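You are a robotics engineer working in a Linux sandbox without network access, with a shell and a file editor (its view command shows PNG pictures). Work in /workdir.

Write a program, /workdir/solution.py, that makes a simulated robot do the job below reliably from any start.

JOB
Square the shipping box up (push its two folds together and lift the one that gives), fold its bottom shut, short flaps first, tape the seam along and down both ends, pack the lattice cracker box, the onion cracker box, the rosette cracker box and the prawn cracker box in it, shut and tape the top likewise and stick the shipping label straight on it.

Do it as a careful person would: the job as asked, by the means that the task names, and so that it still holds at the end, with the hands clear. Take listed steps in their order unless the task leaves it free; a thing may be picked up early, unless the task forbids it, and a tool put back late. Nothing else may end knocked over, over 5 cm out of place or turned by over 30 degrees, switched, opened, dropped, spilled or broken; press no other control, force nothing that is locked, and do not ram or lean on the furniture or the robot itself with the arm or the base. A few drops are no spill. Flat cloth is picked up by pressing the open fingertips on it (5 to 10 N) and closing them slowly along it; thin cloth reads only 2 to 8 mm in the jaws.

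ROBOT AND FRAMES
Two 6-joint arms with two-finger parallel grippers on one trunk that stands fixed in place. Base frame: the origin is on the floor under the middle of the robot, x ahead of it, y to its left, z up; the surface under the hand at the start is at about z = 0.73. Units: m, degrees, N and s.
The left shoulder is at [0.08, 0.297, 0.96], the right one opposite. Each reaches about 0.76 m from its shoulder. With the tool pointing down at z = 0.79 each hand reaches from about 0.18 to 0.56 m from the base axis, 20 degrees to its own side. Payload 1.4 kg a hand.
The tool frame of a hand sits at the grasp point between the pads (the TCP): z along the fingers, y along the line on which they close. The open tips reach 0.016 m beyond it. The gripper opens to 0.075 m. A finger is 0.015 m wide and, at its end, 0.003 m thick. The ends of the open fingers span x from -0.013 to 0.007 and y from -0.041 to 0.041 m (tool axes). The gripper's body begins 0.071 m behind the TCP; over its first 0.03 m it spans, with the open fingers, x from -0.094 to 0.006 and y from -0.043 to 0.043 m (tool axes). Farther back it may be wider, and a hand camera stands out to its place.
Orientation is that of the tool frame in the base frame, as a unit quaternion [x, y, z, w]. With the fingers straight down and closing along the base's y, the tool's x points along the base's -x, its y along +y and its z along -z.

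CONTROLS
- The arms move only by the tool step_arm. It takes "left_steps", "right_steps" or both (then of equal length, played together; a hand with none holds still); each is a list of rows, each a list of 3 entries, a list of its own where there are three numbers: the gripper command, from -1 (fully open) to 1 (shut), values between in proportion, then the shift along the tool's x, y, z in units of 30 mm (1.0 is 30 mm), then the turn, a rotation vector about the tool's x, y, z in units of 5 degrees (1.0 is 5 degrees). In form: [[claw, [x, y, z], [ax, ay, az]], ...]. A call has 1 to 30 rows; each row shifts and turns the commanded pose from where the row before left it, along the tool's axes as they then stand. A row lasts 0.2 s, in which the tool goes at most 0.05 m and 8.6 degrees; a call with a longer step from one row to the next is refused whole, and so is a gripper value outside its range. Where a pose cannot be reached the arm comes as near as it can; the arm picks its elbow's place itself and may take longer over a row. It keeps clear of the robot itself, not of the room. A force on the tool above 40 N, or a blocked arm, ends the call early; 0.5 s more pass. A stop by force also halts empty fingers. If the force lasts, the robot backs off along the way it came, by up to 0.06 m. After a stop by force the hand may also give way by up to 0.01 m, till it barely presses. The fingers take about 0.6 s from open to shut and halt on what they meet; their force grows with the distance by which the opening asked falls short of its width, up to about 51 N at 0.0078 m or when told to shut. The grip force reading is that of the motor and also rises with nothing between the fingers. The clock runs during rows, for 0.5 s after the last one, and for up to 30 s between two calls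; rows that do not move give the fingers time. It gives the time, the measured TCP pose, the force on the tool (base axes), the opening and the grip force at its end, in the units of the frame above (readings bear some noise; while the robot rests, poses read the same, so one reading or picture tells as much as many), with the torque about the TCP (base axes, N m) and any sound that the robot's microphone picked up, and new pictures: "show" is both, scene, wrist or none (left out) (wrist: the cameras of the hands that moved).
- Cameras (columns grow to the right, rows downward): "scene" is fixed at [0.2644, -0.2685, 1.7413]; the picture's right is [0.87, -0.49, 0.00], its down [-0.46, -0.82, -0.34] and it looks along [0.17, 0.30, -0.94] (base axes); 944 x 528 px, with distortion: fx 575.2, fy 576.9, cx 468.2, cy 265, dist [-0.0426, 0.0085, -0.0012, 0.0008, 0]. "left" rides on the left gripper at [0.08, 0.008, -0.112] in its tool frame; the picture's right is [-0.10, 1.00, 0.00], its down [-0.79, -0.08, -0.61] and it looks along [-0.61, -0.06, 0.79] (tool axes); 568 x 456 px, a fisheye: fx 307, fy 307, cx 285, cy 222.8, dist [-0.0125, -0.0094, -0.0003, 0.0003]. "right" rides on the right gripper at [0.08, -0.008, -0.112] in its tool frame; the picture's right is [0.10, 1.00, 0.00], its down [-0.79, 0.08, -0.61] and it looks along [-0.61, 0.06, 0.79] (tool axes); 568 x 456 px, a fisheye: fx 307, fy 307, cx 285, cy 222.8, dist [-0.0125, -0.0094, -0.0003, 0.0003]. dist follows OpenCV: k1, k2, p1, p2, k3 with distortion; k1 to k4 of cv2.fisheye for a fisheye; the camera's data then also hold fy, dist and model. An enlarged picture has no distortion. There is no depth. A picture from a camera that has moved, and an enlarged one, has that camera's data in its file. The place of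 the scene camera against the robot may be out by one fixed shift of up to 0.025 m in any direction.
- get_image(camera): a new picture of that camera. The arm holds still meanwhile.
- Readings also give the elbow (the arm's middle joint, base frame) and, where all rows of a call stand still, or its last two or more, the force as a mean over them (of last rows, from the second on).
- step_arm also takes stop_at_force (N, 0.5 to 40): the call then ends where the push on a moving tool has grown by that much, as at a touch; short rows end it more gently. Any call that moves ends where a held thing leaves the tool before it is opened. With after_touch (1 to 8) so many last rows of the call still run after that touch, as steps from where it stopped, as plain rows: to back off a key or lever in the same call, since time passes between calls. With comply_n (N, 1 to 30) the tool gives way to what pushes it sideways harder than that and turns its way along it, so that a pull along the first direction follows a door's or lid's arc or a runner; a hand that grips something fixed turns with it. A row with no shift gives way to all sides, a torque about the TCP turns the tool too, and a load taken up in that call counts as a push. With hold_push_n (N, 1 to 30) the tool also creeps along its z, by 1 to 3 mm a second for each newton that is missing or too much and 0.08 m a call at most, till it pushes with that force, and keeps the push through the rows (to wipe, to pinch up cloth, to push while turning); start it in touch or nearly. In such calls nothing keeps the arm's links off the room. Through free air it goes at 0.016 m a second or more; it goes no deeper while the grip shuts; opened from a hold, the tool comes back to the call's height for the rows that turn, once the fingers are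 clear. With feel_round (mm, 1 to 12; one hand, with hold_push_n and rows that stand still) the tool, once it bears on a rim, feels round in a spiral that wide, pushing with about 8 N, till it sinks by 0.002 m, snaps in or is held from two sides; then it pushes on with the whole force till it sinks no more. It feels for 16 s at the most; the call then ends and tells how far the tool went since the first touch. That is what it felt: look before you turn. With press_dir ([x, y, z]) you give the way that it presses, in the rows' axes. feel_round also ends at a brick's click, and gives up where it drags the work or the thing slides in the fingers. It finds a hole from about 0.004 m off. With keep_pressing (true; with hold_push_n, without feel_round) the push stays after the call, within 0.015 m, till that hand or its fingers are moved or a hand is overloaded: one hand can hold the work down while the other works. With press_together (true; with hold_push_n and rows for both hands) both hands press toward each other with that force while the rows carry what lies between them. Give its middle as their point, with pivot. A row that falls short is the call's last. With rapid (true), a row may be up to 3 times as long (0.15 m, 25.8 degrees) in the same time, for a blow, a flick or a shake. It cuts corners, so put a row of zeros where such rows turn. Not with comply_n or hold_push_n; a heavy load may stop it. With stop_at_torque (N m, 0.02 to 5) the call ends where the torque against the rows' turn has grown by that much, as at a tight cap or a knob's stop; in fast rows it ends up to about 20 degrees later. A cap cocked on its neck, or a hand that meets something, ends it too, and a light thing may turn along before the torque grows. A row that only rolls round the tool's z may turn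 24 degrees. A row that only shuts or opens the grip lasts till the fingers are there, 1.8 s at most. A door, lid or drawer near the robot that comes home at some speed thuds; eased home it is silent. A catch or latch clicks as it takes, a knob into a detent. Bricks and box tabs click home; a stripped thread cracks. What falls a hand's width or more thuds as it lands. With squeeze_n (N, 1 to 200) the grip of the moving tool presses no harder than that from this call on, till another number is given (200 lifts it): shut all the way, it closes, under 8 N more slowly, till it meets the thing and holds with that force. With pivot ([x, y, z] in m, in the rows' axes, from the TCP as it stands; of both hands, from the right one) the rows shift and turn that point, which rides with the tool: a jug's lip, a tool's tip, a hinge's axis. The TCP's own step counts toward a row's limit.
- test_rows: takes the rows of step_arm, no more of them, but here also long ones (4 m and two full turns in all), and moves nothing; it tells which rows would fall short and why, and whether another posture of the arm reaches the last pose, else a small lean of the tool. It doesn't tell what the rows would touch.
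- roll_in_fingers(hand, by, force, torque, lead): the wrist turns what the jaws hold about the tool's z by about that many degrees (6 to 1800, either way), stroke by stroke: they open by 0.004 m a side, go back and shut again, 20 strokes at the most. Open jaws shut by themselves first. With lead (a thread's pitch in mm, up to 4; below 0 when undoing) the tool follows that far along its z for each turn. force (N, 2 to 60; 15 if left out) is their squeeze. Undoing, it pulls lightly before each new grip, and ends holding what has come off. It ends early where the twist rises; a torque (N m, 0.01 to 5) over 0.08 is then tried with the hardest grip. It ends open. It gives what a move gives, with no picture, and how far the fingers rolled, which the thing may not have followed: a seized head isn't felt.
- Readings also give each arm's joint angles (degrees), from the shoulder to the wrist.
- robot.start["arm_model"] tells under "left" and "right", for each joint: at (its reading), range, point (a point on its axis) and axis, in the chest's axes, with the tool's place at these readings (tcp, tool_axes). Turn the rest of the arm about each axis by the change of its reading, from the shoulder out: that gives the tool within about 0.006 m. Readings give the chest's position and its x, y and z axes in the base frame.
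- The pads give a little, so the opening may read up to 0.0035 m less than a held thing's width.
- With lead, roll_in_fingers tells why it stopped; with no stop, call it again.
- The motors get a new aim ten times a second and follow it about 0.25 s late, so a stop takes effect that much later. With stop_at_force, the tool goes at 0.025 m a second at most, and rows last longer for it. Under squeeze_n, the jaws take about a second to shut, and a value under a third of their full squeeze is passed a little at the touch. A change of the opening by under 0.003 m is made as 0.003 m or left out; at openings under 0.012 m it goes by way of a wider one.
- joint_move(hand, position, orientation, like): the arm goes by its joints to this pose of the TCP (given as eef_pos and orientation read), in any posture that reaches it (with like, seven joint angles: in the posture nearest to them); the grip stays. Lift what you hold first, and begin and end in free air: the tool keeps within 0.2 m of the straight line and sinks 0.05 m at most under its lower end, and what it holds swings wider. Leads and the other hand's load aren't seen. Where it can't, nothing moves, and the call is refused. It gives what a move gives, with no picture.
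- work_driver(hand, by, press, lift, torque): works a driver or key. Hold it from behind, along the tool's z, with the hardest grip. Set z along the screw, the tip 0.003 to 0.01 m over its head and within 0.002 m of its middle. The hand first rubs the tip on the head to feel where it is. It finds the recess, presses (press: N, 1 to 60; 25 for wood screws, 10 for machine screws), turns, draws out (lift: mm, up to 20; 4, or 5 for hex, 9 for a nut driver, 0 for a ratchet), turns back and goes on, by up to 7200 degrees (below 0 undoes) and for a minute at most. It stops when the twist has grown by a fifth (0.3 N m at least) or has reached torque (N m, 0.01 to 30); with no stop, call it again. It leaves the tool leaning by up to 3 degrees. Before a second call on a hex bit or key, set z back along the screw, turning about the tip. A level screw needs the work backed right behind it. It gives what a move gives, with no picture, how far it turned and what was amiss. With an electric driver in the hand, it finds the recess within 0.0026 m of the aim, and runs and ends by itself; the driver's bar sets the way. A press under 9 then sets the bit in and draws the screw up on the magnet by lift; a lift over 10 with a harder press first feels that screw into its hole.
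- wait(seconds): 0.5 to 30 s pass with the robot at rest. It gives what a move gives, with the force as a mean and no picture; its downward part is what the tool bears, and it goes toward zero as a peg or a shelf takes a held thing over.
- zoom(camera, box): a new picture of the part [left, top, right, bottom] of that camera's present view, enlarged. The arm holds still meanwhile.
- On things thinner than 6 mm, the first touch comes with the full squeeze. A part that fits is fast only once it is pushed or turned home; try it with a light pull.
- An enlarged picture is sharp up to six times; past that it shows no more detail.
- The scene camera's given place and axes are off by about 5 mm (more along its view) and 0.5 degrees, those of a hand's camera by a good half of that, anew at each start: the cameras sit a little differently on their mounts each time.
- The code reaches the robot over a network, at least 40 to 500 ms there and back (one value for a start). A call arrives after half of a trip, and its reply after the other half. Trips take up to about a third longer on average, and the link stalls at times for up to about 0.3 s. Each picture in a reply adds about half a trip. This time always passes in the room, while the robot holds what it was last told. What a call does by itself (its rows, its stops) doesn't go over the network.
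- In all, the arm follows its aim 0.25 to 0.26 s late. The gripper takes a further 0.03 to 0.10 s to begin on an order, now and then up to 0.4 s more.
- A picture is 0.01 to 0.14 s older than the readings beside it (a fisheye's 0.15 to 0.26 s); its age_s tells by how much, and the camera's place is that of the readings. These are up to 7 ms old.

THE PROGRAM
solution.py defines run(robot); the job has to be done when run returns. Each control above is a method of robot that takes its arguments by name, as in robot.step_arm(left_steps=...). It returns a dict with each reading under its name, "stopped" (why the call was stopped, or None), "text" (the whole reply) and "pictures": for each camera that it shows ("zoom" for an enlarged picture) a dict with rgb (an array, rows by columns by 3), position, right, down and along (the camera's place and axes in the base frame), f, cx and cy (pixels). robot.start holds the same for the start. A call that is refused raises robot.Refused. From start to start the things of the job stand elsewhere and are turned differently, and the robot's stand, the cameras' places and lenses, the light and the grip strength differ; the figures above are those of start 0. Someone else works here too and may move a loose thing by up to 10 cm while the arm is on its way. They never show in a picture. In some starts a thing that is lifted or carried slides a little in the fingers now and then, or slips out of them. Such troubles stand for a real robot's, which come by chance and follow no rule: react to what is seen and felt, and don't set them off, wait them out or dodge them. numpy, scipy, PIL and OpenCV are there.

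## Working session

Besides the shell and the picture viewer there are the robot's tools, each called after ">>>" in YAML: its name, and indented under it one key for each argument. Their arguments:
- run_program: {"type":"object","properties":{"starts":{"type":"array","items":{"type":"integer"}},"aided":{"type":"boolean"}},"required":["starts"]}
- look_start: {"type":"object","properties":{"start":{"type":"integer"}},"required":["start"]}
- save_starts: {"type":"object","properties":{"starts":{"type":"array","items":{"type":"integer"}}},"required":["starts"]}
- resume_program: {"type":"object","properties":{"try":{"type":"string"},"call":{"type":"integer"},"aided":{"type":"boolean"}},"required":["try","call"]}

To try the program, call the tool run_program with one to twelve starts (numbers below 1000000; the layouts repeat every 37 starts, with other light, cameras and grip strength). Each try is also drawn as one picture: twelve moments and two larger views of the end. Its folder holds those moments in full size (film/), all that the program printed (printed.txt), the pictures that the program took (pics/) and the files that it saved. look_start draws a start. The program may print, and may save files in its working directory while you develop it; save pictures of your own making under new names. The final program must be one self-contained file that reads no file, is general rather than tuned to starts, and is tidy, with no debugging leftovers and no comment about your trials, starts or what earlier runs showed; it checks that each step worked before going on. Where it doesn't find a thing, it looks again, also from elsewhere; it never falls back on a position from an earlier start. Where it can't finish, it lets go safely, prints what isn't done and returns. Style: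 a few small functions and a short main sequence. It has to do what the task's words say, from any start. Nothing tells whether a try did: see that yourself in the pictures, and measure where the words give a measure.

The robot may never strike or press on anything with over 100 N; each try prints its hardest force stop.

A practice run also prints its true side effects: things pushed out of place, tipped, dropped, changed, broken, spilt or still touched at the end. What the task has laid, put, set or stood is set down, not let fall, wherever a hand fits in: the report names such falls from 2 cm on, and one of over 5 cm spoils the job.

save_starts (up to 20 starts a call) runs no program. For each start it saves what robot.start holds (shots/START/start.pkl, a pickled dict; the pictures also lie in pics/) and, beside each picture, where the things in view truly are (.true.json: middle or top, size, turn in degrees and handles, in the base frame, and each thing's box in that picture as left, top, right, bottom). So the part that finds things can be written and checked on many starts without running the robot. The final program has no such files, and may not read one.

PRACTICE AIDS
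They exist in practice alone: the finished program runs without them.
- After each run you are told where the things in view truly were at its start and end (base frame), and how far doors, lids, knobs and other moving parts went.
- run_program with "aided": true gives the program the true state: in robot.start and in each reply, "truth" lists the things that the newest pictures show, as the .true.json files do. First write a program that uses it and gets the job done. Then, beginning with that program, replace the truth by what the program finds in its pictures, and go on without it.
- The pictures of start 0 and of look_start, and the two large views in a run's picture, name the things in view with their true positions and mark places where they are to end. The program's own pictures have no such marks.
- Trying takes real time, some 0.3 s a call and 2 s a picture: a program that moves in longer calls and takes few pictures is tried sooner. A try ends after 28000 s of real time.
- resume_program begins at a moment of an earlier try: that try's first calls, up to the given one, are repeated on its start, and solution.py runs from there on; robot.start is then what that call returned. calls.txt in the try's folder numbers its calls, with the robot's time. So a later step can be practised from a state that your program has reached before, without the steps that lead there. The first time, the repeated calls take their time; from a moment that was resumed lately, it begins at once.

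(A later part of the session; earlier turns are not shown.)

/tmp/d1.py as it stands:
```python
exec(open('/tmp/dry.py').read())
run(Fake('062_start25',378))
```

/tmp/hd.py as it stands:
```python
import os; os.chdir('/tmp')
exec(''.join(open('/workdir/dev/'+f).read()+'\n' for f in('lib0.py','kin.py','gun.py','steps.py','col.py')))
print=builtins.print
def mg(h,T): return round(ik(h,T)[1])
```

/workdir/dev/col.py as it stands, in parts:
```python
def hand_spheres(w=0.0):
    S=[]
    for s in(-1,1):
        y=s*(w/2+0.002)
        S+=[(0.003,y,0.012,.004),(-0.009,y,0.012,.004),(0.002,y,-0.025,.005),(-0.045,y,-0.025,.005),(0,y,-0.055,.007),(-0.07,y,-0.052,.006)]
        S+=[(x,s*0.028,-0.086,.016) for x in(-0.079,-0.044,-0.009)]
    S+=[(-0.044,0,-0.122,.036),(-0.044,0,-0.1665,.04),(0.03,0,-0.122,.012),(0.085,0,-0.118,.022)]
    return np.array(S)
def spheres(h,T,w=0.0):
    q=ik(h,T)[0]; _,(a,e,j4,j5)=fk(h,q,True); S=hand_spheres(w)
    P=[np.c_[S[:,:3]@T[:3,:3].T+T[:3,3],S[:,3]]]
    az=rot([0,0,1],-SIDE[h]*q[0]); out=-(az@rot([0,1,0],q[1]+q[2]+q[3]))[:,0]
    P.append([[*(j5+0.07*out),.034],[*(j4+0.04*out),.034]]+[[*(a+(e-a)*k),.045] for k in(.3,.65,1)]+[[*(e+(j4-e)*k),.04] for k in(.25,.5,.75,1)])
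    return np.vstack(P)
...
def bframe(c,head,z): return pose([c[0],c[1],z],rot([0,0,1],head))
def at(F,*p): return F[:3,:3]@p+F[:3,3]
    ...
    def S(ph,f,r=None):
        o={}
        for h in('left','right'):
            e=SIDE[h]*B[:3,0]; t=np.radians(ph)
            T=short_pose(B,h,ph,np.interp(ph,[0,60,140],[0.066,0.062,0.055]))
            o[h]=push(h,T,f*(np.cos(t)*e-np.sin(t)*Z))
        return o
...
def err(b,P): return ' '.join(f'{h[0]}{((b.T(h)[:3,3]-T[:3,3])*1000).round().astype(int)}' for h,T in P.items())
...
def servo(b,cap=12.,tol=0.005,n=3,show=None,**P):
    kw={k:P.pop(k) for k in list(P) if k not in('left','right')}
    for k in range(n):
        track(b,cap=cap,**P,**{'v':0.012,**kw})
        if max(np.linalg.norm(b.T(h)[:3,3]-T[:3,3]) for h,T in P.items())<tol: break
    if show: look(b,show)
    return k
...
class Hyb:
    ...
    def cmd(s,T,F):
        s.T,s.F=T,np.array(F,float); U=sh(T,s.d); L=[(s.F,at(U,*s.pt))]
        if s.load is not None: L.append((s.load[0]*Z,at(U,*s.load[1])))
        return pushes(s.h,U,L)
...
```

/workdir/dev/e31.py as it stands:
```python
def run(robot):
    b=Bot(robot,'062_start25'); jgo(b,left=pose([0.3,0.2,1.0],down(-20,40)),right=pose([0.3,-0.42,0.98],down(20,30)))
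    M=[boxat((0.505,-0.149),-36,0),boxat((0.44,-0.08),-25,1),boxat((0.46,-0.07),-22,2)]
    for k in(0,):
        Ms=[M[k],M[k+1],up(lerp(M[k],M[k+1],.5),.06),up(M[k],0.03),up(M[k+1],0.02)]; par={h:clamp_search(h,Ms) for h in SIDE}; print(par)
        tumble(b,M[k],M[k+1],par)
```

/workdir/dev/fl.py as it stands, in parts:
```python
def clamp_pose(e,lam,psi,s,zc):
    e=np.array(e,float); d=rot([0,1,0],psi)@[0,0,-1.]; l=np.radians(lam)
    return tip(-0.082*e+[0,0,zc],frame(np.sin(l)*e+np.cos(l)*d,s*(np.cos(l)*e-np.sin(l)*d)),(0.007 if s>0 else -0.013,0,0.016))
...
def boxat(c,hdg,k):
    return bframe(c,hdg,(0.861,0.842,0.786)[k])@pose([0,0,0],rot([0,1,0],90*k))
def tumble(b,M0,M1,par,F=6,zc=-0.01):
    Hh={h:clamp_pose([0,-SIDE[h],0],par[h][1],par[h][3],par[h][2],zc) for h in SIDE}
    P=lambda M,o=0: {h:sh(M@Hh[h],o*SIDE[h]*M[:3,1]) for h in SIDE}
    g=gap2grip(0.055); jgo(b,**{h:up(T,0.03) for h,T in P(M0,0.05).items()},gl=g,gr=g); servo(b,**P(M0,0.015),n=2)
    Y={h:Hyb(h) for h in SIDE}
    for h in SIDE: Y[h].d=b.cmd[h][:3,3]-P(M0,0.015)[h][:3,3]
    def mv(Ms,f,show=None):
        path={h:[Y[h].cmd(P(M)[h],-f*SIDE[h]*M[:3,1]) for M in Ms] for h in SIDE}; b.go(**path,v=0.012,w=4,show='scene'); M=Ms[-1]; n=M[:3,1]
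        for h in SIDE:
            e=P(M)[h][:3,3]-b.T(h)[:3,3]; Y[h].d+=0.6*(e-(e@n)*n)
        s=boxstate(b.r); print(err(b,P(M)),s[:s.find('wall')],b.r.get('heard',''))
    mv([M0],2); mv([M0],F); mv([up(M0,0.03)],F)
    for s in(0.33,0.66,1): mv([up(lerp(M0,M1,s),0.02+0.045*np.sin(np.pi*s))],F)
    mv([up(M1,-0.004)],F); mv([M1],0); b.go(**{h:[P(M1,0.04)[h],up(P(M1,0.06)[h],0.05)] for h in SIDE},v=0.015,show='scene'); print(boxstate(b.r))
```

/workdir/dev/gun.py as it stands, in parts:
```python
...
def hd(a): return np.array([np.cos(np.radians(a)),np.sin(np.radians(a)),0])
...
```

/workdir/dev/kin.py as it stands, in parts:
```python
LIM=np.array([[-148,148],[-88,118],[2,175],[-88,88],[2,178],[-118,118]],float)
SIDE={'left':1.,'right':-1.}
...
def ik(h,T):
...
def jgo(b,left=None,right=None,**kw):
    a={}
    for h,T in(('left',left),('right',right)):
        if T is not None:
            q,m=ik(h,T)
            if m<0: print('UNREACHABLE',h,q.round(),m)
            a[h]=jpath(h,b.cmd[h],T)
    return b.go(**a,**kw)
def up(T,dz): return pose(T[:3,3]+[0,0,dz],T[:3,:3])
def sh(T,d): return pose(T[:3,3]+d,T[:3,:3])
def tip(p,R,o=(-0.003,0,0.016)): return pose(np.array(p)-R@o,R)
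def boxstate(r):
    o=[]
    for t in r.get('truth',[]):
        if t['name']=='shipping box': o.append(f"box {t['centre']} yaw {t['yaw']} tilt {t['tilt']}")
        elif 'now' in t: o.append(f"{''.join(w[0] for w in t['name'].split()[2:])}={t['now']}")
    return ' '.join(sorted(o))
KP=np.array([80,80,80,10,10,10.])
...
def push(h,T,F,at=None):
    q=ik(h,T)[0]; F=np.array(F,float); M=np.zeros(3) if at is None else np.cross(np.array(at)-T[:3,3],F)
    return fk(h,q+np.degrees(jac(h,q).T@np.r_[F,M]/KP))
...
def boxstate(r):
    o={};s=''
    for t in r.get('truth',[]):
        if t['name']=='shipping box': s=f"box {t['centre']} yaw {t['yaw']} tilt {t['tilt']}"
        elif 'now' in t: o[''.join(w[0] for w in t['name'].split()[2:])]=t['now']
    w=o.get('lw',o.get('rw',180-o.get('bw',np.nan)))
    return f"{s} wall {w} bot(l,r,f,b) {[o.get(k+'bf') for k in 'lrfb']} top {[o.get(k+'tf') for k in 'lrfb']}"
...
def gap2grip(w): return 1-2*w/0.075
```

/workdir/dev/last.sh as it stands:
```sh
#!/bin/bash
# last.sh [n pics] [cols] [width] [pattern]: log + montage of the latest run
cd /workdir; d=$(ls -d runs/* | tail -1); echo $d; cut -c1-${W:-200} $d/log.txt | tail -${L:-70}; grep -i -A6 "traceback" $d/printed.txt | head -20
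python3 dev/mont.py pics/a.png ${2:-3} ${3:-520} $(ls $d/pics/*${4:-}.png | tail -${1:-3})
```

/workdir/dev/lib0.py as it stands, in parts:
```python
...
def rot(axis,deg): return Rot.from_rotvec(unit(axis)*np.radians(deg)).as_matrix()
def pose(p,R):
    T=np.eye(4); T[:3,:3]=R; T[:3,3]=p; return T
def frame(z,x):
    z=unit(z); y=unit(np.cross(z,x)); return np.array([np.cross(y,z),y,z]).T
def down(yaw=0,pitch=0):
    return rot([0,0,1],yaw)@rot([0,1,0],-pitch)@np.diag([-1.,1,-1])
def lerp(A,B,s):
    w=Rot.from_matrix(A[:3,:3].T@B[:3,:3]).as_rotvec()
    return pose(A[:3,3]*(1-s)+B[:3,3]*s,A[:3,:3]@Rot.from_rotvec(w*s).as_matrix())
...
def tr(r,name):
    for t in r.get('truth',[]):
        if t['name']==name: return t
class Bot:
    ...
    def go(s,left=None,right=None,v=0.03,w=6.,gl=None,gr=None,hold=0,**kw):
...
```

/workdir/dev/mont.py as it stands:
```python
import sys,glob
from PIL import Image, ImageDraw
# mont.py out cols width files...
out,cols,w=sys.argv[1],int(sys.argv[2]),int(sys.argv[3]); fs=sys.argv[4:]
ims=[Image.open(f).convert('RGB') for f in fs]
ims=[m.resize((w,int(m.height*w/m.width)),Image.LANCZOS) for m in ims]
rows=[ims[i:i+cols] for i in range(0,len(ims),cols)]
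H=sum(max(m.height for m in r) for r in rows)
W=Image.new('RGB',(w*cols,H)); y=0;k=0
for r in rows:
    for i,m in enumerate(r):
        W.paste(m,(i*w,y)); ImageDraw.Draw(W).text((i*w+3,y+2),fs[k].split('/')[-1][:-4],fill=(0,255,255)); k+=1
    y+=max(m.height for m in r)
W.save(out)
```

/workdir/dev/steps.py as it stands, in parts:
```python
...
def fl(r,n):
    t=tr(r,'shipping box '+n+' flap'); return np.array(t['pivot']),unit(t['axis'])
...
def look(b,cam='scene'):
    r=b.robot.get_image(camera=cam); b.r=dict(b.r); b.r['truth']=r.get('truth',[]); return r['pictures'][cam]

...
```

View /workdir/pics/a.png

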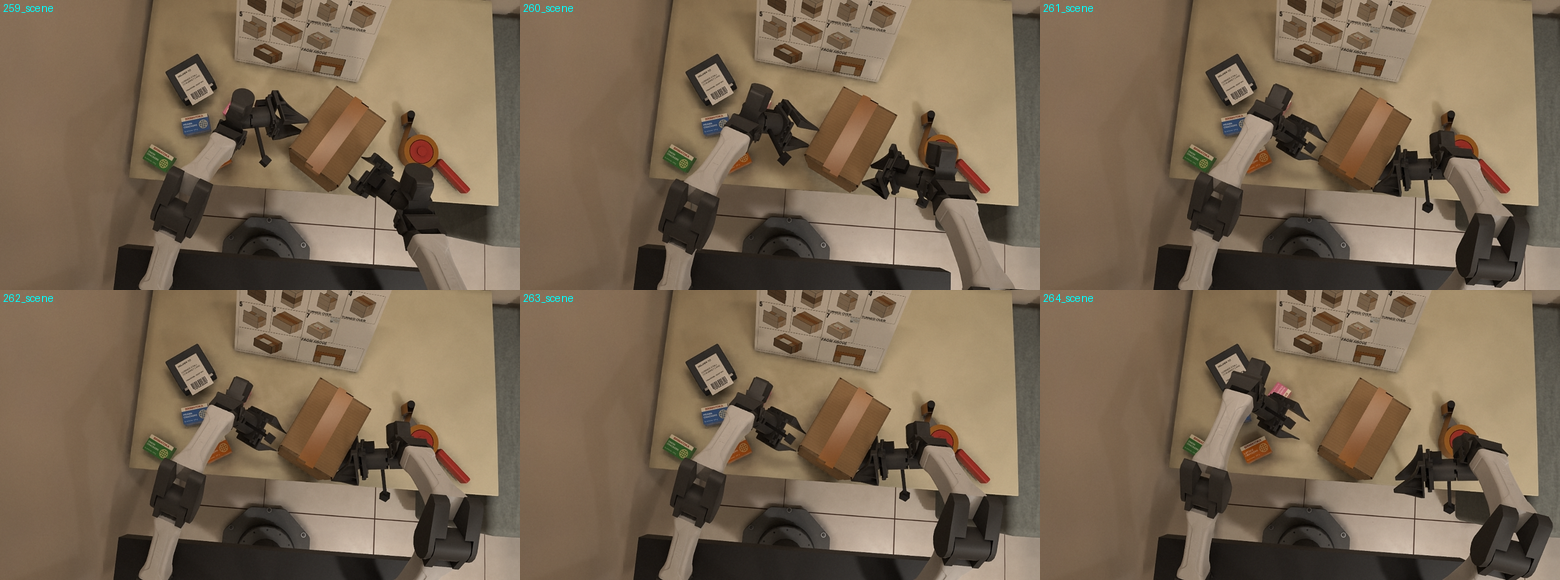

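```bash
cd /workdir; sed -i 's/tumble(b,M\[k\],M\[k+1\],par)/tumble(b,M[k],M[k+1],par,F=14)/' dev/e31.py
sed -i "s/print(err(b,P(M)),s\[:s.find('wall')\],b.r.get('heard',''))/print(err(b,P(M)),[np.round(b.r[h+'_contact_force']) for h in SIDE],s[:s.find('wall')],b.r.get('heard',''))/; s/mv(\[M0\],F); mv(\[up(M0,0.03)\],F)/mv([M0],F); mv([up(M0,0.03)],F); look(b,'left'); look(b,'right'); zoomat(b,M0[:3,3],0.2)/" dev/fl.py
dev/mk.sh dev/lib0.py dev/kin.py dev/gun.py dev/steps.py dev/col.py dev/tp.py dev/fl.py dev/e31.py; grep -n "mv(\[M0\]" solution.py | cut -c1-200
```

```text
625:    mv([M0],2); mv([M0],F); mv([up(M0,0.03)],F); look(b,'left'); look(b,'right'); zoomat(b,M0[:3,3],0.2)
```

>>> resume_program:
  try: "062_start25"
  call: 201
  aided: true

```text
start 25: the program ran to its end; ended at 417 s after 18 calls; force stops 0; side effects: none; picture: runs/064_start25/film.png
truly, at the start (base frame, m): shipping box middle [0.487, -0.078, 0.732], turned -96.0 degrees; lattice cracker box middle [0.438, 0.198, 0.749], turned -59.0 degrees; shipping box inside top [0.443, -0.074, 0.813], turned -96.0 degrees; onion cracker box middle [0.428, 0.38, 0.749], turned -116.0 degrees; rosette cracker box middle [0.608, 0.143, 0.749], turned 148.0 degrees; prawn cracker box middle [0.547, 0.274, 0.749], turned -74.0 degrees; shipping label middle [0.665, 0.283, 0.805], turned -54.0 degrees; shipping box left bottom flap middle [0.403, -0.04, 0.738], turned to 0.0 degrees (shut 90.0, open 0.0); shipping box front bottom flap middle [0.396, -0.069, 0.732], turned to 0.0 degrees (shut 90.0, open 0.0); shipping box back bottom flap middle [0.381, -0.229, 0.741], turned to 0.0 degrees (shut 90.0, open 0.0); shipping box left wall middle [0.49, -0.048, 0.738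], turned to 2.0 degrees (shut 90.0, open 0.0); shipping box back wall middle [0.472, -0.238, 0.741], turned to 178.0 degrees (shut 90.0, open 0.0); label feeder middle [0.686, 0.298, 0.767], turned -54.0 degrees; shipping box left top flap middle [0.577, -0.057, 0.738], turned to 0.0 degrees (shut 90.0, open 0.0); shipping box front top flap middle [0.578, -0.087, 0.732], turned to 0.0 degrees (shut 90.0, open 0.0); shipping box back top flap middle [0.562, -0.247, 0.741], turned to 0.0 degrees (shut 90.0, open 0.0)
truly, at the end (base frame, m): shipping box middle [0.372, -0.137, 0.861], turned -25.0 degrees; lattice cracker box middle [0.438, 0.198, 0.749], turned -59.0 degrees; shipping box inside top [0.407, -0.063, 0.906], turned -25.0 degrees; onion cracker box middle [0.428, 0.38, 0.749], turned -116.0 degrees; rosette cracker box middle [0.612, 0.147, 0.749], turned 149.0 degrees; prawn cracker box middle [0.547, 0.274, 0.749], turned -74.0 degrees; shipping label middle [0.665, 0.283, 0.805], turned -54.0 degrees; shipping box back wall middle [0.447, 0.008, 0.861], turned to 92.4 degrees (shut 90.0, open 0.0); shipping box back bottom flap middle [0.43, -0.029, 0.912], turned to 89.7 degrees (shut 90.0, open 0.0); shipping box front bottom flap middle [0.389, -0.1, 0.912], turned to 90.2 degrees (shut 90.0, open 0.0); shipping box front top flap middle [0.373, -0.136, 0.77], turned to 1.4 degrees (shut 90.0, open 0.0); shipping box back top flap middle [0.447, 0.008, 0.77], turned to 0.1 degrees (shut 90.0, open 0.0); shipping box right bottom flap middle [0.475, -0.093, 0.906], turned to 93.4 degrees (shut 90.0, open 0.0); shipping box right wall middle [0.511, -0.112, 0.861], turned to 87.6 degrees (shut 90.0, open 0.0); shipping box left bottom flap middle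 [0.344, -0.036, 0.907], turned to 91.6 degrees (shut 90.0, open 0.0); shipping box left wall middle [0.308, -0.017, 0.861], turned to 87.6 degrees (shut 90.0, open 0.0)
truly, parts that move: shipping box left bottom flap turns from 90 (shut) to 0 (open) degrees: 0 at the start, 0 to 91.6 on the way, 91.6 at the end; shipping box front bottom flap turns from 90 (shut) to 0 (open) degrees: 0 at the start, 0 to 90.3 on the way, 90.2 at the end; shipping box back bottom flap turns from 90 (shut) to 0 (open) degrees: 0 at the start, 0 to 89.8 on the way, 89.7 at the end; shipping box left wall turns from 90 (shut) to 0 (open) degrees: 2 at the start, 2 to 87.6 on the way, 87.6 at the end; shipping box back wall turns from 90 (shut) to 0 (open) degrees: 178 at the start, 92.4 to 178 on the way, 92.4 at the end; shipping box left top flap turns from 90 (shut) to 0 (open) degrees: 0 at the start, -1 to 0 on the way, -1 at the end; shipping box front top flap turns from 90 (shut) to 0 (open) degrees: 0 at the start, 0 to 6.6 on the way, 1.4 at the end; shipping box back top flap turns from 90 (shut) to 0 (open) degrees: 0 at the start, -0.6 to 0.1 on the way, 0.1 at the end
```

```bash
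cd /workdir; W=170 dev/last.sh 9 3 520
```

```text
runs/064_start25
{'left': (19, 42, 1, 260), 'right': (20, 52, -1, 320)}
l[ -4  -3 -10] r[2 1 7] [array([ 2.,  0., -1.]), array([-1., -1.,  2.])] box [0.454, -0.216, 0.862] yaw -36.0 tilt 90  
l[-10  -8 -11] r[3 6 8] [array([10.,  9., -2.]), array([-8., -9.,  1.])] box [0.452, -0.211, 0.868] yaw -38.0 tilt 92  
l[-6 -8 -6] r[4 7 0] [array([ 7.,  9., -4.]), array([ -8., -10.,  -2.])] box [0.428, -0.191, 0.887] yaw -38.0 tilt 92  
l[ -2 -10   7] r[ 6  3 -4] [array([ 9.,  9., -2.]), array([-8., -9., -1.])] box [0.388, -0.164, 0.902] yaw -31.0 tilt 93  
l[-8 -9 -7] r[ 5  3 -3] [array([ 6.,  9., -2.]), array([ -6., -10.,  -1.])] box [0.36, -0.14, 0.917] yaw -26.0 tilt 96  
l[ -2 -10  13] r[-1  7  0] [array([ 2., 12., -1.]), array([ -8., -10.,   1.])] box [0.356, -0.13, 0.915] yaw -27.0 tilt 92  
l[-2 -9  9] r[1 6 0] [array([ 8., 10., -1.]), array([ -6., -10.,   0.])] box [0.357, -0.131, 0.883] yaw -26.0 tilt 90  
l[ 0 -2 -1] r[ 0  2 -2] [array([-3.,  1.,  0.]), array([-2., -0.,  0.])] box [0.358, -0.134, 0.866] yaw -25.0 tilt 87  
box [0.372, -0.137, 0.861] yaw -25.0 tilt 90 wall 87.6 bot(l,r,f,b) [91.6, 93.4, 90.2, 89.7] top [None, None, 1.4, 0.1]
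```

View /workdir/pics/a.png

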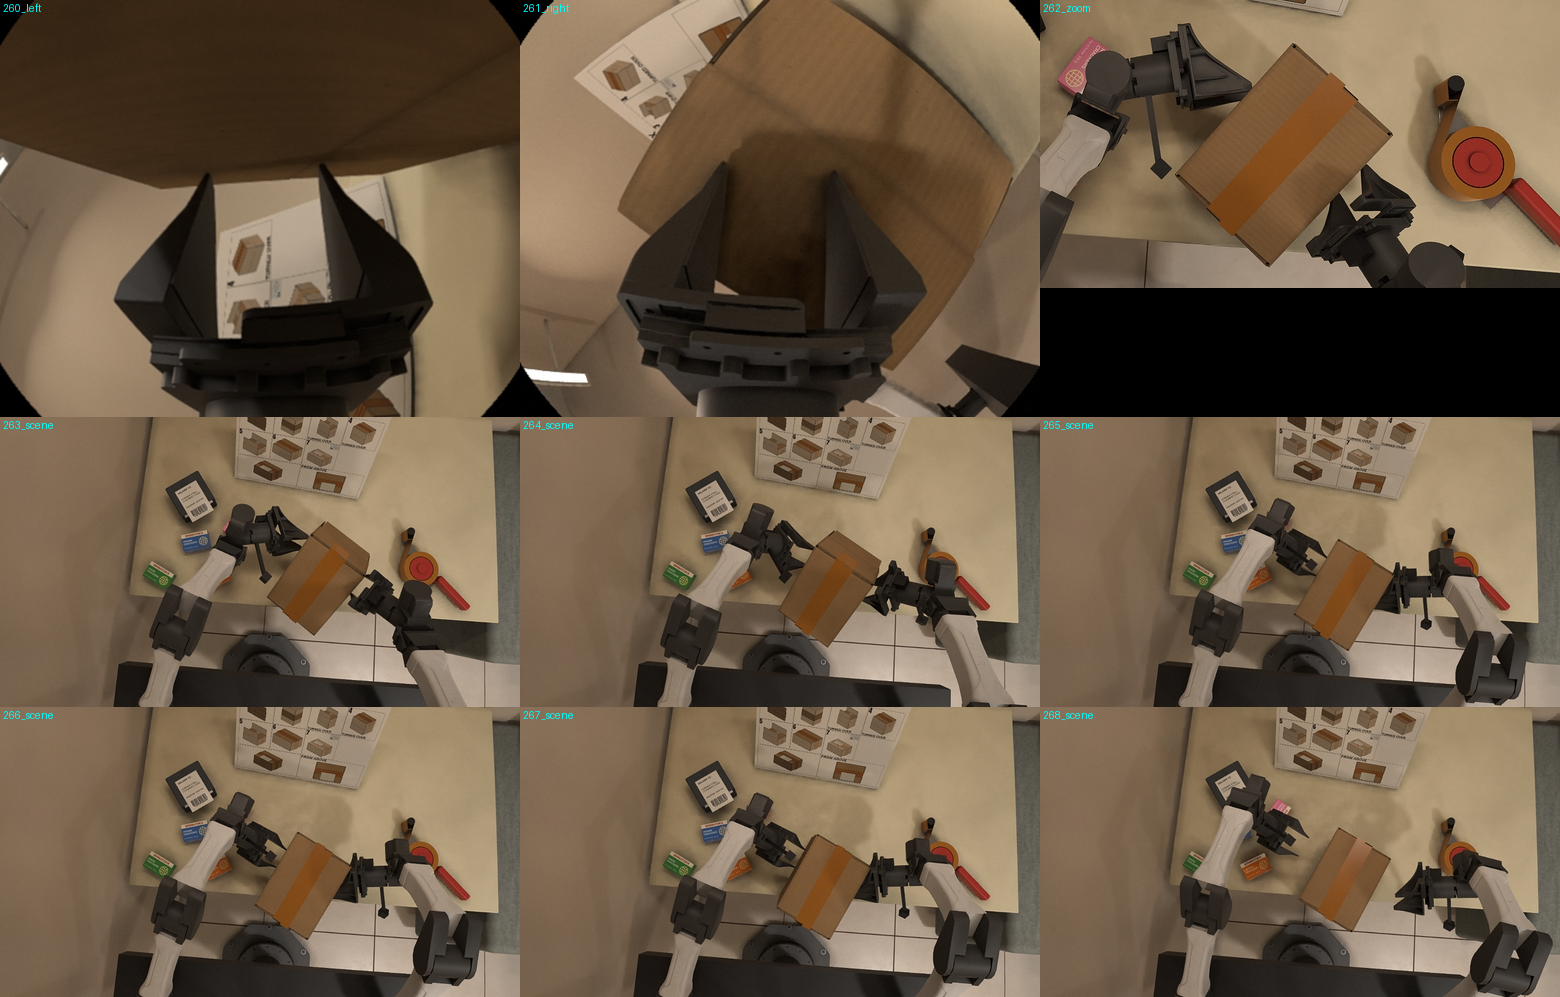

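```bash
cd /workdir
cat > /tmp/t9.py <<'E'
exec(open('/tmp/hd.py').read()); exec(open('/workdir/dev/fl.py').read())
M0=boxat((0.49,-0.13),-30,0)
for h in SIDE:
  for lam,s in((45,-1),(60,-1),(75,-1),(88,-1),(60,1),(75,1)):
    o=[]
    for psi in range(0,360,30):
        T=M0@clamp_pose([0,-SIDE[h],0],lam,psi,s,0); m=min(ik(h,T)[1],ik(h,up(T,.04))[1]); S=spheres(h,T,.055); m=min(m,((S[:,2]-S[:,3]).min()-0.73)*1000)
        o.append(round(m))
    print(h,lam,s,o)
E
python3 /tmp/t9.py
```

```text
left 45 -1 [-81, -179, -255, -294, -286, -229, -140, -89, -24, 11, 25, 24]
left 60 -1 [-85, -165, -226, -259, -253, -208, -135, -60, -19, 18, 18, 11]
left 75 -1 [-101, -154, -195, -217, -214, -186, -139, -83, -23, 3, -11, -45]
left 88 -1 [-133, -153, -169, -177, -176, -166, -149, -130, -114, -105, -106, -116]
left 60 1 [-87, -134, -169, -188, -185, -161, -120, -68, -6, 17, 19, -36]
left 75 1 [-106, -122, -134, -140, -140, -135, -123, -104, -72, -11, -51, -84]
right 45 -1 [51, 28, -16, -72, -81, -114, -126, -88, -65, -40, 14, 30]
right 60 -1 [37, 24, 12, -51, -92, -84, -86, -67, -61, -40, 4, 24]
right 75 -1 [24, 15, 7, -1, -63, -62, -60, -57, -50, -34, -7, 23]
right 88 -1 [-2, 0, -3, -9, -17, -38, -56, -31, -30, -25, -17, -9]
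right 60 1 [-6, -8, 0, -31, -116, -94, -80, -67, -51, -28, 4, 2]
right 75 1 [-23, -41, -60, -18, -76, -71, -61, -48, -34, -17, 1, -6]
```

```bash
cd /workdir; cat > dev/e32.py <<'E'
def fw(b):
    t=tr(b.r,'shipping box'); return np.array(t['centre']),t['yaw'],t['tilt']
def trial(b,pl,pr,w,F):
    look(b); c,yaw,_=fw(b); M0=bframe(c[:2]+0.0815*hd(yaw+90)[:2],yaw,0.861)
    Hh={h:clamp_pose([0,-SIDE[h],0],p[0],p[2],p[1],0.0) for h,p in(('left',pl),('right',pr))}
    for h,p in(('left',pl),('right',pr)):
        if p[0]<50: Hh[h]=sh(Hh[h],0.025*(rot([0,1,0],p[2])@[0,0,-1.]))
    P=lambda M,o=0: {h:sh(M@Hh[h],o*SIDE[h]*M[:3,1]) for h in SIDE}
    g=gap2grip(w); jgo(b,**P(M0,0.04),gl=g,gr=g); servo(b,**P(M0,0.012),n=2)
    d={h:b.cmd[h][:3,3]-P(M0,0.012)[h][:3,3] for h in SIDE}
    C=lambda M,f: {h:push(h,sh(P(M)[h],d[h]),-f*SIDE[h]*M[:3,1]) for h in SIDE}
    b.go(**C(M0,F),v=0.02); o=f'{pl} {pr} w{w} F{F}:'
    for k in range(3):
        b.go(**C(up(M0,0.04),F),v=0.02,hold=2 if k else 0); look(b); c2,y2,t2=fw(b); o+=f' t{b.r["time"]:.1f} {((c2-c)@M0[:3,:3]*1000).round()} y{y2-yaw:.0f} t{t2}'
    print(o,err(b,P(up(M0,0.04))))
    M1=bframe([0.49,-0.13]-(c2-c)[:2],-32-(y2-yaw),0.861)
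    b.go(**C(up(M1,0.03),F),v=0.02); b.go(**C(up(M1,-0.004),F),v=0.02); b.go(**{h:[C(M1,0)[h],P(M1,0.05)[h]] for h in SIDE},v=0.02)
def run(robot):
    b=Bot(robot,'062_start25'); jgo(b,left=pose([0.3,0.2,1.0],down(-20,40)),right=pose([0.3,-0.42,0.98],down(20,30)))
    trial(b,(44,-1,315),(44,-1,0),0.055,9)
    trial(b,(60,-1,295),(60,-1,0),0.055,9)
    trial(b,(60,-1,295),(60,-1,0),0.0,9)
    trial(b,(44,-1,315),(44,-1,0),0.055,15)
    trial(b,(60,-1,295),(60,-1,0),0.055,15)
E
dev/mk.sh dev/lib0.py dev/kin.py dev/gun.py dev/steps.py dev/col.py dev/tp.py dev/fl.py dev/e32.py
```

```text
(no output)
```

>>> resume_program:
  try: "062_start25"
  call: 201
  aided: true

```text
start 25: the program ran to its end; ended at 476 s after 70 calls; force stops 0; side effects: none; picture: runs/065_start25/film.png
truly, at the start (base frame, m): shipping box middle [0.487, -0.078, 0.732], turned -96.0 degrees; lattice cracker box middle [0.438, 0.198, 0.749], turned -59.0 degrees; shipping box inside top [0.443, -0.074, 0.813], turned -96.0 degrees; onion cracker box middle [0.428, 0.38, 0.749], turned -116.0 degrees; rosette cracker box middle [0.608, 0.143, 0.749], turned 148.0 degrees; prawn cracker box middle [0.547, 0.274, 0.749], turned -74.0 degrees; shipping label middle [0.665, 0.283, 0.805], turned -54.0 degrees; shipping box left bottom flap middle [0.403, -0.04, 0.738], turned to 0.0 degrees (shut 90.0, open 0.0); shipping box front bottom flap middle [0.396, -0.069, 0.732], turned to 0.0 degrees (shut 90.0, open 0.0); shipping box back bottom flap middle [0.381, -0.229, 0.741], turned to 0.0 degrees (shut 90.0, open 0.0); shipping box left wall middle [0.49, -0.048, 0.738], turned to 2.0 degrees (shut 90.0, open 0.0); shipping box back wall middle [0.472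, -0.238, 0.741], turned to 178.0 degrees (shut 90.0, open 0.0); label feeder middle [0.686, 0.298, 0.767], turned -54.0 degrees; shipping box left top flap middle [0.577, -0.057, 0.738], turned to 0.0 degrees (shut 90.0, open 0.0); shipping box front top flap middle [0.578, -0.087, 0.732], turned to 0.0 degrees (shut 90.0, open 0.0); shipping box back top flap middle [0.562, -0.247, 0.741], turned to 0.0 degrees (shut 90.0, open 0.0)
truly, at the end (base frame, m): shipping box middle [0.456, -0.202, 0.861], turned -32.0 degrees; lattice cracker box middle [0.438, 0.198, 0.749], turned -59.0 degrees; shipping box inside top [0.499, -0.133, 0.906], turned -32.0 degrees; onion cracker box middle [0.428, 0.38, 0.749], turned -116.0 degrees; rosette cracker box middle [0.612, 0.147, 0.749], turned 149.0 degrees; prawn cracker box middle [0.547, 0.274, 0.749], turned -74.0 degrees; shipping label middle [0.665, 0.283, 0.805], turned -54.0 degrees; shipping box back wall middle [0.547, -0.067, 0.861], turned to 92.4 degrees (shut 90.0, open 0.0); shipping box back top flap middle [0.547, -0.067, 0.77], turned to 0.7 degrees (shut 90.0, open 0.0); shipping box front top flap middle [0.456, -0.202, 0.77], turned to 0.3 degrees (shut 90.0, open 0.0); shipping box front bottom flap middle [0.477, -0.168, 0.912], turned to 90.1 degrees (shut 90.0, open 0.0); shipping box back bottom flap middle [0.526, -0.101, 0.913], turned to 89.5 degrees (shut 90.0, open 0.0); shipping box left bottom flap middle [0.44, -0.098, 0.907], turned to 91.2 degrees (shut 90.0, open 0.0); shipping box right bottom flap middle [0.563, -0.171, 0.906], turned to 93.3 degrees (shut 90.0, open 0.0); shipping box left wall middle [0.407, -0.075, 0.861], turned to 87.6 degrees (shut 90.0, open 0.0); shipping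 box right wall middle [0.597, -0.193, 0.861], turned to 87.6 degrees (shut 90.0, open 0.0)
truly, parts that move: shipping box left bottom flap turns from 90 (shut) to 0 (open) degrees: 0 at the start, 0 to 91.6 on the way, 91.2 at the end; shipping box front bottom flap turns from 90 (shut) to 0 (open) degrees: 0 at the start, 0 to 90.3 on the way, 90.1 at the end; shipping box back bottom flap turns from 90 (shut) to 0 (open) degrees: 0 at the start, 0 to 89.8 on the way, 89.5 at the end; shipping box left wall turns from 90 (shut) to 0 (open) degrees: 2 at the start, 2 to 87.6 on the way, 87.6 at the end; shipping box back wall turns from 90 (shut) to 0 (open) degrees: 178 at the start, 92.4 to 178 on the way, 92.4 at the end; shipping box left top flap turns from 90 (shut) to 0 (open) degrees: 0 at the start, -1 to 0 on the way, -1 at the end; shipping box front top flap turns from 90 (shut) to 0 (open) degrees: 0 at the start, 0 to 0.6 on the way, 0.3 at the end; shipping box back top flap turns from 90 (shut) to 0 (open) degrees: 0 at the start, -0.7 to 2.4 on the way, 0.7 at the end
```

```bash
cd /workdir; W=260 dev/last.sh 9 3 520
```

```text
runs/065_start25
(44, -1, 315) (44, -1, 0) w0.055 F9: t398.4 [ 6. -3. 21.] y6 t89 t400.4 [ 6. -3. 21.] y6 t89 t402.4 [ 6. -3. 21.] y6 t89 l[-13  -5 -13] r[ 4 -1 -5]
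(60, -1, 295) (60, -1, 0) w0.055 F9: t415.1 [-3. -1. 28.] y1 t90 t417.1 [-2. -0. 28.] y1 t90 t419.0 [-2. -0. 28.] y1 t90 l[-12  -3  -9] r[5 4 2]
(60, -1, 295) (60, -1, 0) w0.0 F9: t431.3 [ 2.  5. 51.] y2 t102 t433.2 [ 3.  5. 52.] y2 t102 t435.2 [ 3.  5. 52.] y2 t102 l[-15  -5 -24] r[11  4  5]
  clamp left [  17.   59.   75.    7.   16. -118.] 0
(44, -1, 315) (44, -1, 0) w0.055 F15: t449.1 [ 2. -3. 26.] y5 t88 t451.0 [ 2. -3. 26.] y5 t88 t452.9 [ 2. -3. 26.] y5 t88 l[-17  -8  -4] r[ 5  2 -7]
(60, -1, 295) (60, -1, 0) w0.055 F15: t466.6 [-3. -2. 31.] y1 t93 t468.6 [-3. -2. 31.] y1 t93 t470.5 [-3. -2. 31.] y1 t93 l[-19  -4 -13] r[7 2 8]
```

```bash
cd /workdir
cat > dev/vk.py <<'E'
def spin(axis,deg):
    """Rotation matrices about coordinate axis 0, 1 or 2; deg may be an array."""
    t=np.radians(deg); R=np.zeros(np.shape(t)+(3,3)); i,j=(axis+1)%3,(axis+2)%3
    R[...,axis,axis]=1; R[...,i,i]=R[...,j,j]=np.cos(t); R[...,j,i]=np.sin(t); R[...,i,j]=-np.sin(t)
    return R
def vik(h,T):
    s=SIDE[h]; R=T[...,:3,:3]; W=T[...,:3,3]-R@[0.044,0,0.1665]-[0.06,0.3*s,0.96]
    az=np.degrees(np.arctan2(W[...,1],W[...,0])); M=spin(2,-az)@R
    ph=np.degrees(np.arctan2(M[...,0,2],M[...,2,2])); ph=ph+360*(ph<-45)
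    yaw=np.degrees(np.arcsin(np.clip(-M[...,1,2],-1,1))); N=spin(0,-yaw)@spin(1,-ph)@M
    roll=np.degrees(np.arctan2(N[...,1,0],N[...,0,0]))
    r=np.hypot(W[...,0],W[...,1])-0.02-0.074*np.sin(np.radians(ph)); z=W[...,2]-0.074*np.cos(np.radians(ph))
    a,b=0.264,np.hypot(0.06,0.245); c=(r*r+z*z-a*a-b*b)/(2*a*b); e=np.arccos(np.clip(c,-1,1))
    q2=np.degrees(np.arctan2(r,z)-np.arctan2(b*np.sin(e),a+b*np.cos(e))); q3=np.degrees(e+np.arctan2(0.06,0.245))
    q=np.stack([-s*az,q2,q3,ph-q2-q3,90-s*yaw,-s*roll],-1)
    m=np.minimum(np.minimum(q-LIM[:,0],LIM[:,1]-q).min(-1),np.degrees(e)-15-100*np.maximum(c-1,0))
    return q,m
def vspheres(h,T,w=0.0):
    q=vik(h,T)[0]; s=SIDE[h]; S=hand_spheres(w); A=spin(2,-s*q[...,0])
    R2=A@spin(1,q[...,1]); R3=R2@spin(1,q[...,2]); R4=R3@spin(1,q[...,3])
    a=A@[0.02,0,0]+[0.06,0.3*s,0.96]; e=a+R2@[0,0,0.264]; j4=e+R3@[-0.06,0,0.245]
    P=[j4+R4@[-0.07,0,0.074],j4+R4@[-0.04,0,0]]+[a+(e-a)*k for k in(.3,.65,1)]+[e+(j4-e)*k for k in(.25,.5,.75,1)]
    C=np.concatenate([S[:,:3]@np.swapaxes(T[...,:3,:3],-1,-2)+T[...,None,:3,3],np.stack(P,-2)],-2)
    return C,np.r_[S[:,3],[.034]*2,[.045]*3,[.04]*4]
def vboxgap(C,r,F,half):
    d=np.abs((C-F[...,None,:3,3])@F[...,:3,:3])-half
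    return np.linalg.norm(np.maximum(d,0),axis=-1)+np.minimum(d.max(-1),0)-r
E
cat > /tmp/t10.py <<'E'
exec(open('/tmp/hd.py').read()); exec(open('/workdir/dev/vk.py').read()); exec(open('/workdir/dev/fl.py').read())
import itertools
def hand(e,half,lam,psi):
    e=np.array(e,float); d=rot(e*np.sign(e.sum()),psi)@[0,0,-1.]; l=np.radians(lam)
    return tip(-half*e,frame(np.sin(l)*e+np.cos(l)*d,-(np.cos(l)*e-np.sin(l)*d)),(-0.013,0,0.016))
par=[(l,p) for l in(48,55,62,70) for p in range(0,360,10)]
def best(h,Ms,Hs):
    T=Ms[:,None]@Hs[None]; m=vik(h,T)[1]; C,r=vspheres(h,T,0.055)
    m=np.minimum(m,((C[...,2]-r).min(-1)-0.73)*1000).min(0); i=m.argmax(); return (round(m[i]),)+par[i]
for name,ax,half,zs,hs in(('c',np.array([0,1.,0]),0.082,(0.861,0.842,0.786),(-40,-25,-10,5)),('a',np.array([1.,0,0]),0.112,(0.861,0.812,0.786),(-70,-85,-100))):
  eL=-ax if name=='c' else ax
  Hs={h:np.array([hand(SIDE[h]*eL,half,*p) for p in par]) for h in SIDE}
  for step in(0,1):
   for sg in(1,-1):
    o=[]; spots=list(itertools.product((0.42,0.47,0.52),(-0.12,-0.04),hs))
    for s0 in spots:
      for s1 in spots:
        if abs(s0[1]-s1[1])>0 or abs(s0[2]-s1[2])>15: continue
        M0=bframe(s0,s0[2],zs[step])@pose([0,0,0],rot(ax,sg*90*step)); M1=bframe(s1,s1[2],zs[step+1])@pose([0,0,0],rot(ax,sg*90*(step+1)))
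        Ms=np.array([M0,up(M0,.03),M1,up(M1,.02),up(lerp(M0,M1,0.5),0.06)])
        l,r=[best(h,Ms,Hs[h]) for h in SIDE]; o.append((min(l[0],r[0]),s0,s1,l,r))
    o.sort(); print(name,step,sg,*o[-3:],sep='\n   ')
    if name=='c' and step==0: print('  from -40',max(x for x in o if x[1][2]==-40 and x[1][1]==-0.12 and x[1][0]==0.47))
E
time python3 /tmp/t10.py
```

```text
c
   0
   1
   (21, (0.52, -0.04, -10), (0.42, -0.04, -10), (21, 62, 290), (28, 48, 300))
   (22, (0.52, -0.12, 5), (0.42, -0.12, -10), (22, 55, 290), (22, 48, 290))
   (24, (0.52, -0.04, -25), (0.42, -0.04, -10), (24, 48, 280), (24, 48, 300))
  from -40 (13, (0.47, -0.12, -40), (0.42, -0.12, -25), (15, 48, 270), (13, 62, 330))
c
   0
   -1
   (18, (0.47, -0.04, -10), (0.52, -0.04, -10), (18, 70, 10), (21, 55, 30))
   (19, (0.42, -0.12, -10), (0.52, -0.12, 5), (19, 55, 20), (19, 48, 20))
   (19, (0.42, -0.04, -10), (0.52, -0.04, -25), (24, 48, 10), (19, 62, 40))
  from -40 (-31, (0.47, -0.12, -40), (0.47, -0.12, -25), (-31, 55, 330), (19, 48, 50))
c
   1
   1
   (23, (0.52, -0.04, 5), (0.42, -0.04, 5), (29, 48, 210), (23, 55, 200))
   (24, (0.52, -0.04, -25), (0.42, -0.04, -10), (24, 48, 190), (25, 55, 220))
   (25, (0.52, -0.04, -10), (0.42, -0.04, -10), (26, 55, 200), (25, 55, 220))
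c
   1
   -1
   (14, (0.42, -0.04, -10), (0.52, -0.04, -25), (20, 55, 100), (14, 62, 140))
   (19, (0.42, -0.12, -10), (0.52, -0.12, 5), (19, 62, 120), (19, 48, 110))
   (19, (0.42, -0.04, -10), (0.52, -0.04, -10), (19, 62, 110), (19, 55, 130))
a
   0
   1
   (14, (0.42, -0.12, -100), (0.52, -0.12, -85), (15, 70, 330), (14, 48, 340))
   (16, (0.42, -0.04, -100), (0.52, -0.04, -100), (16, 70, 350), (17, 48, 330))
   (16, (0.42, -0.04, -85), (0.52, -0.04, -70), (16, 55, 320), (16, 48, 350))
a
   0
   -1
   (18, (0.52, -0.04, -100), (0.47, -0.04, -100), (18, 62, 80), (24, 55, 60))
   (19, (0.52, -0.12, -100), (0.42, -0.12, -100), (27, 55, 70), (19, 62, 70))
   (19, (0.52, -0.12, -100), (0.47, -0.12, -100), (19, 62, 80), (19, 62, 70))
a
   1
   1
   (16, (0.42, -0.04, -100), (0.47, -0.04, -100), (16, 70, 250), (16, 55, 230))
   (16, (0.42, -0.04, -100), (0.52, -0.04, -100), (16, 70, 250), (19, 62, 230))
   (16, (0.42, -0.04, -85), (0.52, -0.04, -70), (16, 55, 230), (16, 48, 260))
a
   1
   -1
   (17, (0.52, -0.12, -100), (0.42, -0.12, -100), (24, 55, 160), (17, 55, 150))
   (18, (0.52, -0.04, -85), (0.42, -0.04, -85), (25, 55, 140), (18, 48, 160))
   (19, (0.52, -0.04, -100), (0.42, -0.04, -100), (19, 55, 160), (23, 55, 140))
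real	0m3.664s
user	0m3.765s
sys	0m0.067s
```

```bash
cd /workdir; cat > dev/fl.py <<'E'
def clamp_pose(h,lam,psi,zc=-0.008):
    e=np.array([0,-SIDE[h],0]); d=rot([0,1,0],psi)@[0,0,-1.]; l=np.radians(lam)
    return tip(-0.082*e+[0,0,zc],frame(np.sin(l)*e+np.cos(l)*d,np.sin(l)*d-np.cos(l)*e),(-0.013,0,0.016))
PAR=[(l,p) for l in(50,56,62,70) for p in range(0,360,10)]
CL={h:np.array([clamp_pose(h,*p) for p in PAR]) for h in SIDE}
def clamp_search(h,Ms):
    T=np.array(Ms)[:,None]@CL[h][None]; m=vik(h,T)[1]; C,r=vspheres(h,T,0.06)
    m=np.minimum(m,((C[...,2]-r).min(-1)-0.73)*1000).min(0); i=m.argmax(); return round(m[i]),i,PAR[i]
def boxat(c,hdg,k):
    return bframe(c,hdg,(0.861,0.842,0.786)[k])@pose([0,0,0],rot([0,1,0],90*k))
def swing(M0,M1): return [M0,up(M0,0.03)]+[up(lerp(M0,M1,s),0.025+0.04*np.sin(np.pi*s)) for s in(0.25,0.5,0.75,1)]+[M1]
def tumble(b,M0,M1,F=10):
    Ms=swing(M0,M1); Hh={h:CL[h][clamp_search(h,Ms)[1]] for h in SIDE}; print([clamp_search(h,Ms) for h in SIDE])
    P=lambda M,o=0: {h:sh(M@Hh[h],o*SIDE[h]*M[:3,1]) for h in SIDE}
    g=gap2grip(0.06); jgo(b,**P(M0,0.05),gl=g,gr=g); servo(b,**P(M0,0.015),n=2)
    d={h:b.cmd[h][:3,3]-P(M0,0.015)[h][:3,3] for h in SIDE}
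    def mv(Ms,f):
        b.go(**{h:[push(h,sh(P(M)[h],d[h]),-f*SIDE[h]*M[:3,1]) for M in Ms] for h in SIDE},v=0.015,w=5,show='scene'); M=Ms[-1]; n=M[:3,1]
        for h in SIDE:
            e=P(M)[h][:3,3]-b.T(h)[:3,3]; d[h]+=0.6*(e-(e@n)*n)
        s=boxstate(b.r); print(err(b,P(M)),s[:s.find('wall')],b.r.get('heard',''),'want',at(M,0,-0.0815,0).round(3))
    mv([M0],F); mv(Ms[1:2],F); mv(Ms[2:4],F); mv(Ms[4:6],F)
    mv([up(M1,-0.006)],F); mv([M1],0); b.go(**P(M1,0.05),v=0.015,show='scene'); print(boxstate(b.r))
E
cat > dev/e31.py <<'E'
import itertools
def run(robot):
    b=Bot(robot,'062_start25'); jgo(b,left=pose([0.3,0.2,1.0],down(-20,40)),right=pose([0.3,-0.42,0.98],down(20,30)))
    M0=boxat((0.505,-0.149),-36,0); o=[]
    for s1 in itertools.product((0.45,0.49),(-0.12,-0.08,-0.04),(-25,-10)):
        for s2 in itertools.product((0.46,),(-0.08,-0.04),(-25,)):
            M1,M2=boxat(s1,s1[2],1),boxat(s2,s2[2],2)
            o.append((min(clamp_search(h,swing(*m))[0] for h in SIDE for m in((M0,M1),(M1,M2))),s1,s2))
    _,s1,s2=max(o); print(max(o)); M1,M2=boxat(s1,s1[2],1),boxat(s2,s2[2],2)
    tumble(b,M0,M1); tumble(b,M1,M2)
    jgo(b,left=pose([0.3,0.2,1.0],down(-20,40)),right=pose([0.3,-0.42,0.98],down(20,30)),show='scene')
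E
dev/mk.sh dev/lib0.py dev/kin.py dev/gun.py dev/steps.py dev/col.py dev/vk.py dev/tp.py dev/fl.py dev/e31.py;  python3 /tmp/d1.py 2>&1 | cut -c1-220 | grep -v want | head -20
```

```text
(2, (0.49, -0.08, -25), (0.46, -0.04, -25))
[(6, np.int64(26), (50, 260)), (19, np.int64(68), (56, 320))]
LOW {'left': 6, 'right': 13} 267 ['jgo:137', 'tumble:639'] {'left': array([ 19.,  80.,  75., -82.,  23., -83.]), 'right': array([ -4.,   9., 162., -51.,  59., -62.])}
LOW {'left': 6, 'right': 14} 197 ['track:380', 'servo:443', 'tumble:639'] {'left': array([ 23.,  78.,  80., -82.,  27., -85.]), 'right': array([  3.,  13., 158., -52.,  65., -58.])}
LOW {'left': 5, 'right': 18} 76 ['mv:642', 'tumble:646'] {'left': array([ 29.,  78.,  81., -82.,  21., -86.]), 'right': array([  8.,  14., 154., -57.,  61., -57.])}
LOW {'left': 7, 'right': 22} 67 ['mv:642', 'tumble:646'] {'left': array([ 29.,  73.,  81., -78.,  21., -86.]), 'right': array([  7.,  11., 153., -53.,  61., -57.])}
Traceback (most recent call last):
  File "/tmp/d1.py", line 2, in <module>
    run(Fake('062_start25',378))
    ~~~^^^^^^^^^^^^^^^^^^^^^^^^^
  File "<string>", line 657, in run
  File "<string>", line 646, in tumble
  File "<string>", line 642, in mv
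  File "<string>", line 47, in go
  File "<string>", line 188, in within
AssertionError: ('unreachable', 'left', array([ 25.,  77.,  14.,  85.,  31., -96.]), np.float64(-14.92567727568759))
```

```bash
cd /workdir; cat >> dev/vk.py <<'E'
def vlinks(h,q):
    """Joint origins and axes, and the tool pose, for arrays of joint angles."""
    s=SIDE[h]; R=np.eye(3); p=np.array([0.06,0.3*s,0.96]); O=[]; A=[]
    for i,(axis,sign,zero,step) in enumerate(((2,-s,0,(0.02,0,0)),(1,1,0,(0,0,0.264)),(1,1,0,(-0.06,0,0.245)),(1,1,0,(0,0,0.074)),(0,-s,90,(0,0,0)),(2,-s,0,(0.044,0,0.1665)))):
        R=R@spin(axis,sign*(q[...,i]-zero)); O.append(p+0*R[...,0]); A.append(sign*R[...,axis]); p=p+R@step
    return np.stack(O,-2),np.stack(A,-2),R,p
def qmargin(q): return np.minimum(np.minimum(q-LIM[:,0],LIM[:,1]-q).min(-1),q[...,2]-28.8)
def vmargin(h,T,F):
    q,m=vik(h,T); O,A,R,p=vlinks(h,q); tau=(A*np.cross(p[...,None,:]-O,np.asarray(F)[...,None,:])).sum(-1)
    return np.minimum(m,qmargin(q+np.degrees(tau/KP)))
E
cat > /tmp/t11.py <<'E'
exec(open('/tmp/hd.py').read()); exec(open('/workdir/dev/vk.py').read()); exec(open('/workdir/dev/fl.py').read())
import itertools
LA=(48,55,62,70,78); PS=range(0,360,10)
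CL={h:np.array([[clamp_pose(h,l,p) for p in PS] for l in LA]) for h in SIDE}
def search(h,Ms):
    Ms=np.array(Ms); T=Ms[:,None,None]@CL[h][None]; m=vmargin(h,T,-10*SIDE[h]*Ms[:,None,None,:3,1]); C,r=vspheres(h,T,0.06)
    m=np.minimum(m,((C[...,2]-r).min(-1)-0.73)*1000); i=m.max(1).min(0).argmax()
    return round(m.max(1).min(0)[i]),PS[i],[LA[k] for k in m[:,:,i].argmax(1)]
def sw(M0,M1,fr):
    E=lerp(M0,M1,fr); E[:2,3]=M1[:2,3]; E[2,3]=M1[2,3]
    return [M0,up(M0,0.03),up(lerp(M0,E,0.5),0.06),up(E,0.04),E]
for s0 in((0.505,-0.149,-36),(0.47,-0.12,-40),(0.48,-0.08,-35)):
 for fr in(1,0.8):
  M0=boxat(s0,s0[2],0); o=[]
  for s1 in itertools.product((0.43,0.46,0.49),(-0.12,-0.08,-0.04),(-25,-10)):
    M1=boxat(s1,s1[2],1); a=[search(h,sw(M0,M1,fr)) for h in SIDE]
    for s2 in itertools.product((0.45,),(-0.08,-0.03),(-25,-10)):
        c=[search(h,sw(M1,boxat(s2,s2[2],2),fr)) for h in SIDE]; o.append((min(x[0] for x in a+c),s1,s2,a,c))
  print(s0,fr,max(o))
E
time python3 /tmp/t11.py
```

```text
(0.505, -0.149, -36) 1 (14, (0.49, -0.04, -10), (0.45, -0.03, -10), [(20, 270, [48, 48, 48, 48, 48]), (14, 310, [48, 48, 48, 62, 62])], [(14, 200, [62, 55, 48, 62, 62]), (19, 220, [55, 62, 48, 55, 55])])
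(0.505, -0.149, -36) 0.8 (21, (0.49, -0.04, -10), (0.45, -0.03, -10), [(21, 280, [48, 48, 48, 48, 48]), (22, 320, [48, 48, 48, 55, 48])], [(25, 210, [48, 48, 48, 55, 48]), (29, 220, [55, 62, 48, 48, 48])])
(0.47, -0.12, -40) 1 (12, (0.49, -0.04, -10), (0.45, -0.03, -10), [(14, 280, [48, 48, 48, 62, 62]), (12, 310, [48, 48, 48, 62, 62])], [(14, 200, [62, 55, 48, 62, 62]), (19, 220, [55, 62, 48, 55, 55])])
(0.47, -0.12, -40) 0.8 (15, (0.49, -0.04, -10), (0.45, -0.03, -10), [(15, 280, [48, 48, 48, 48, 48]), (17, 330, [48, 48, 48, 62, 55])], [(25, 210, [48, 48, 48, 55, 48]), (29, 220, [55, 62, 48, 48, 48])])
(0.48, -0.08, -35) 1 (14, (0.49, -0.04, -10), (0.45, -0.03, -10), [(14, 280, [48, 48, 48, 62, 62]), (14, 310, [48, 48, 48, 62, 62])], [(14, 200, [62, 55, 48, 62, 62]), (19, 220, [55, 62, 48, 55, 55])])
(0.48, -0.08, -35) 0.8 (16, (0.49, -0.08, -10), (0.45, -0.03, -10), [(16, 290, [48, 48, 48, 55, 55]), (19, 320, [48, 48, 48, 62, 55])], [(25, 210, [48, 48, 48, 55, 48]), (29, 220, [62, 62, 48, 48, 48])])
real	0m3.478s
user	0m3.591s
sys	0m0.036s
```

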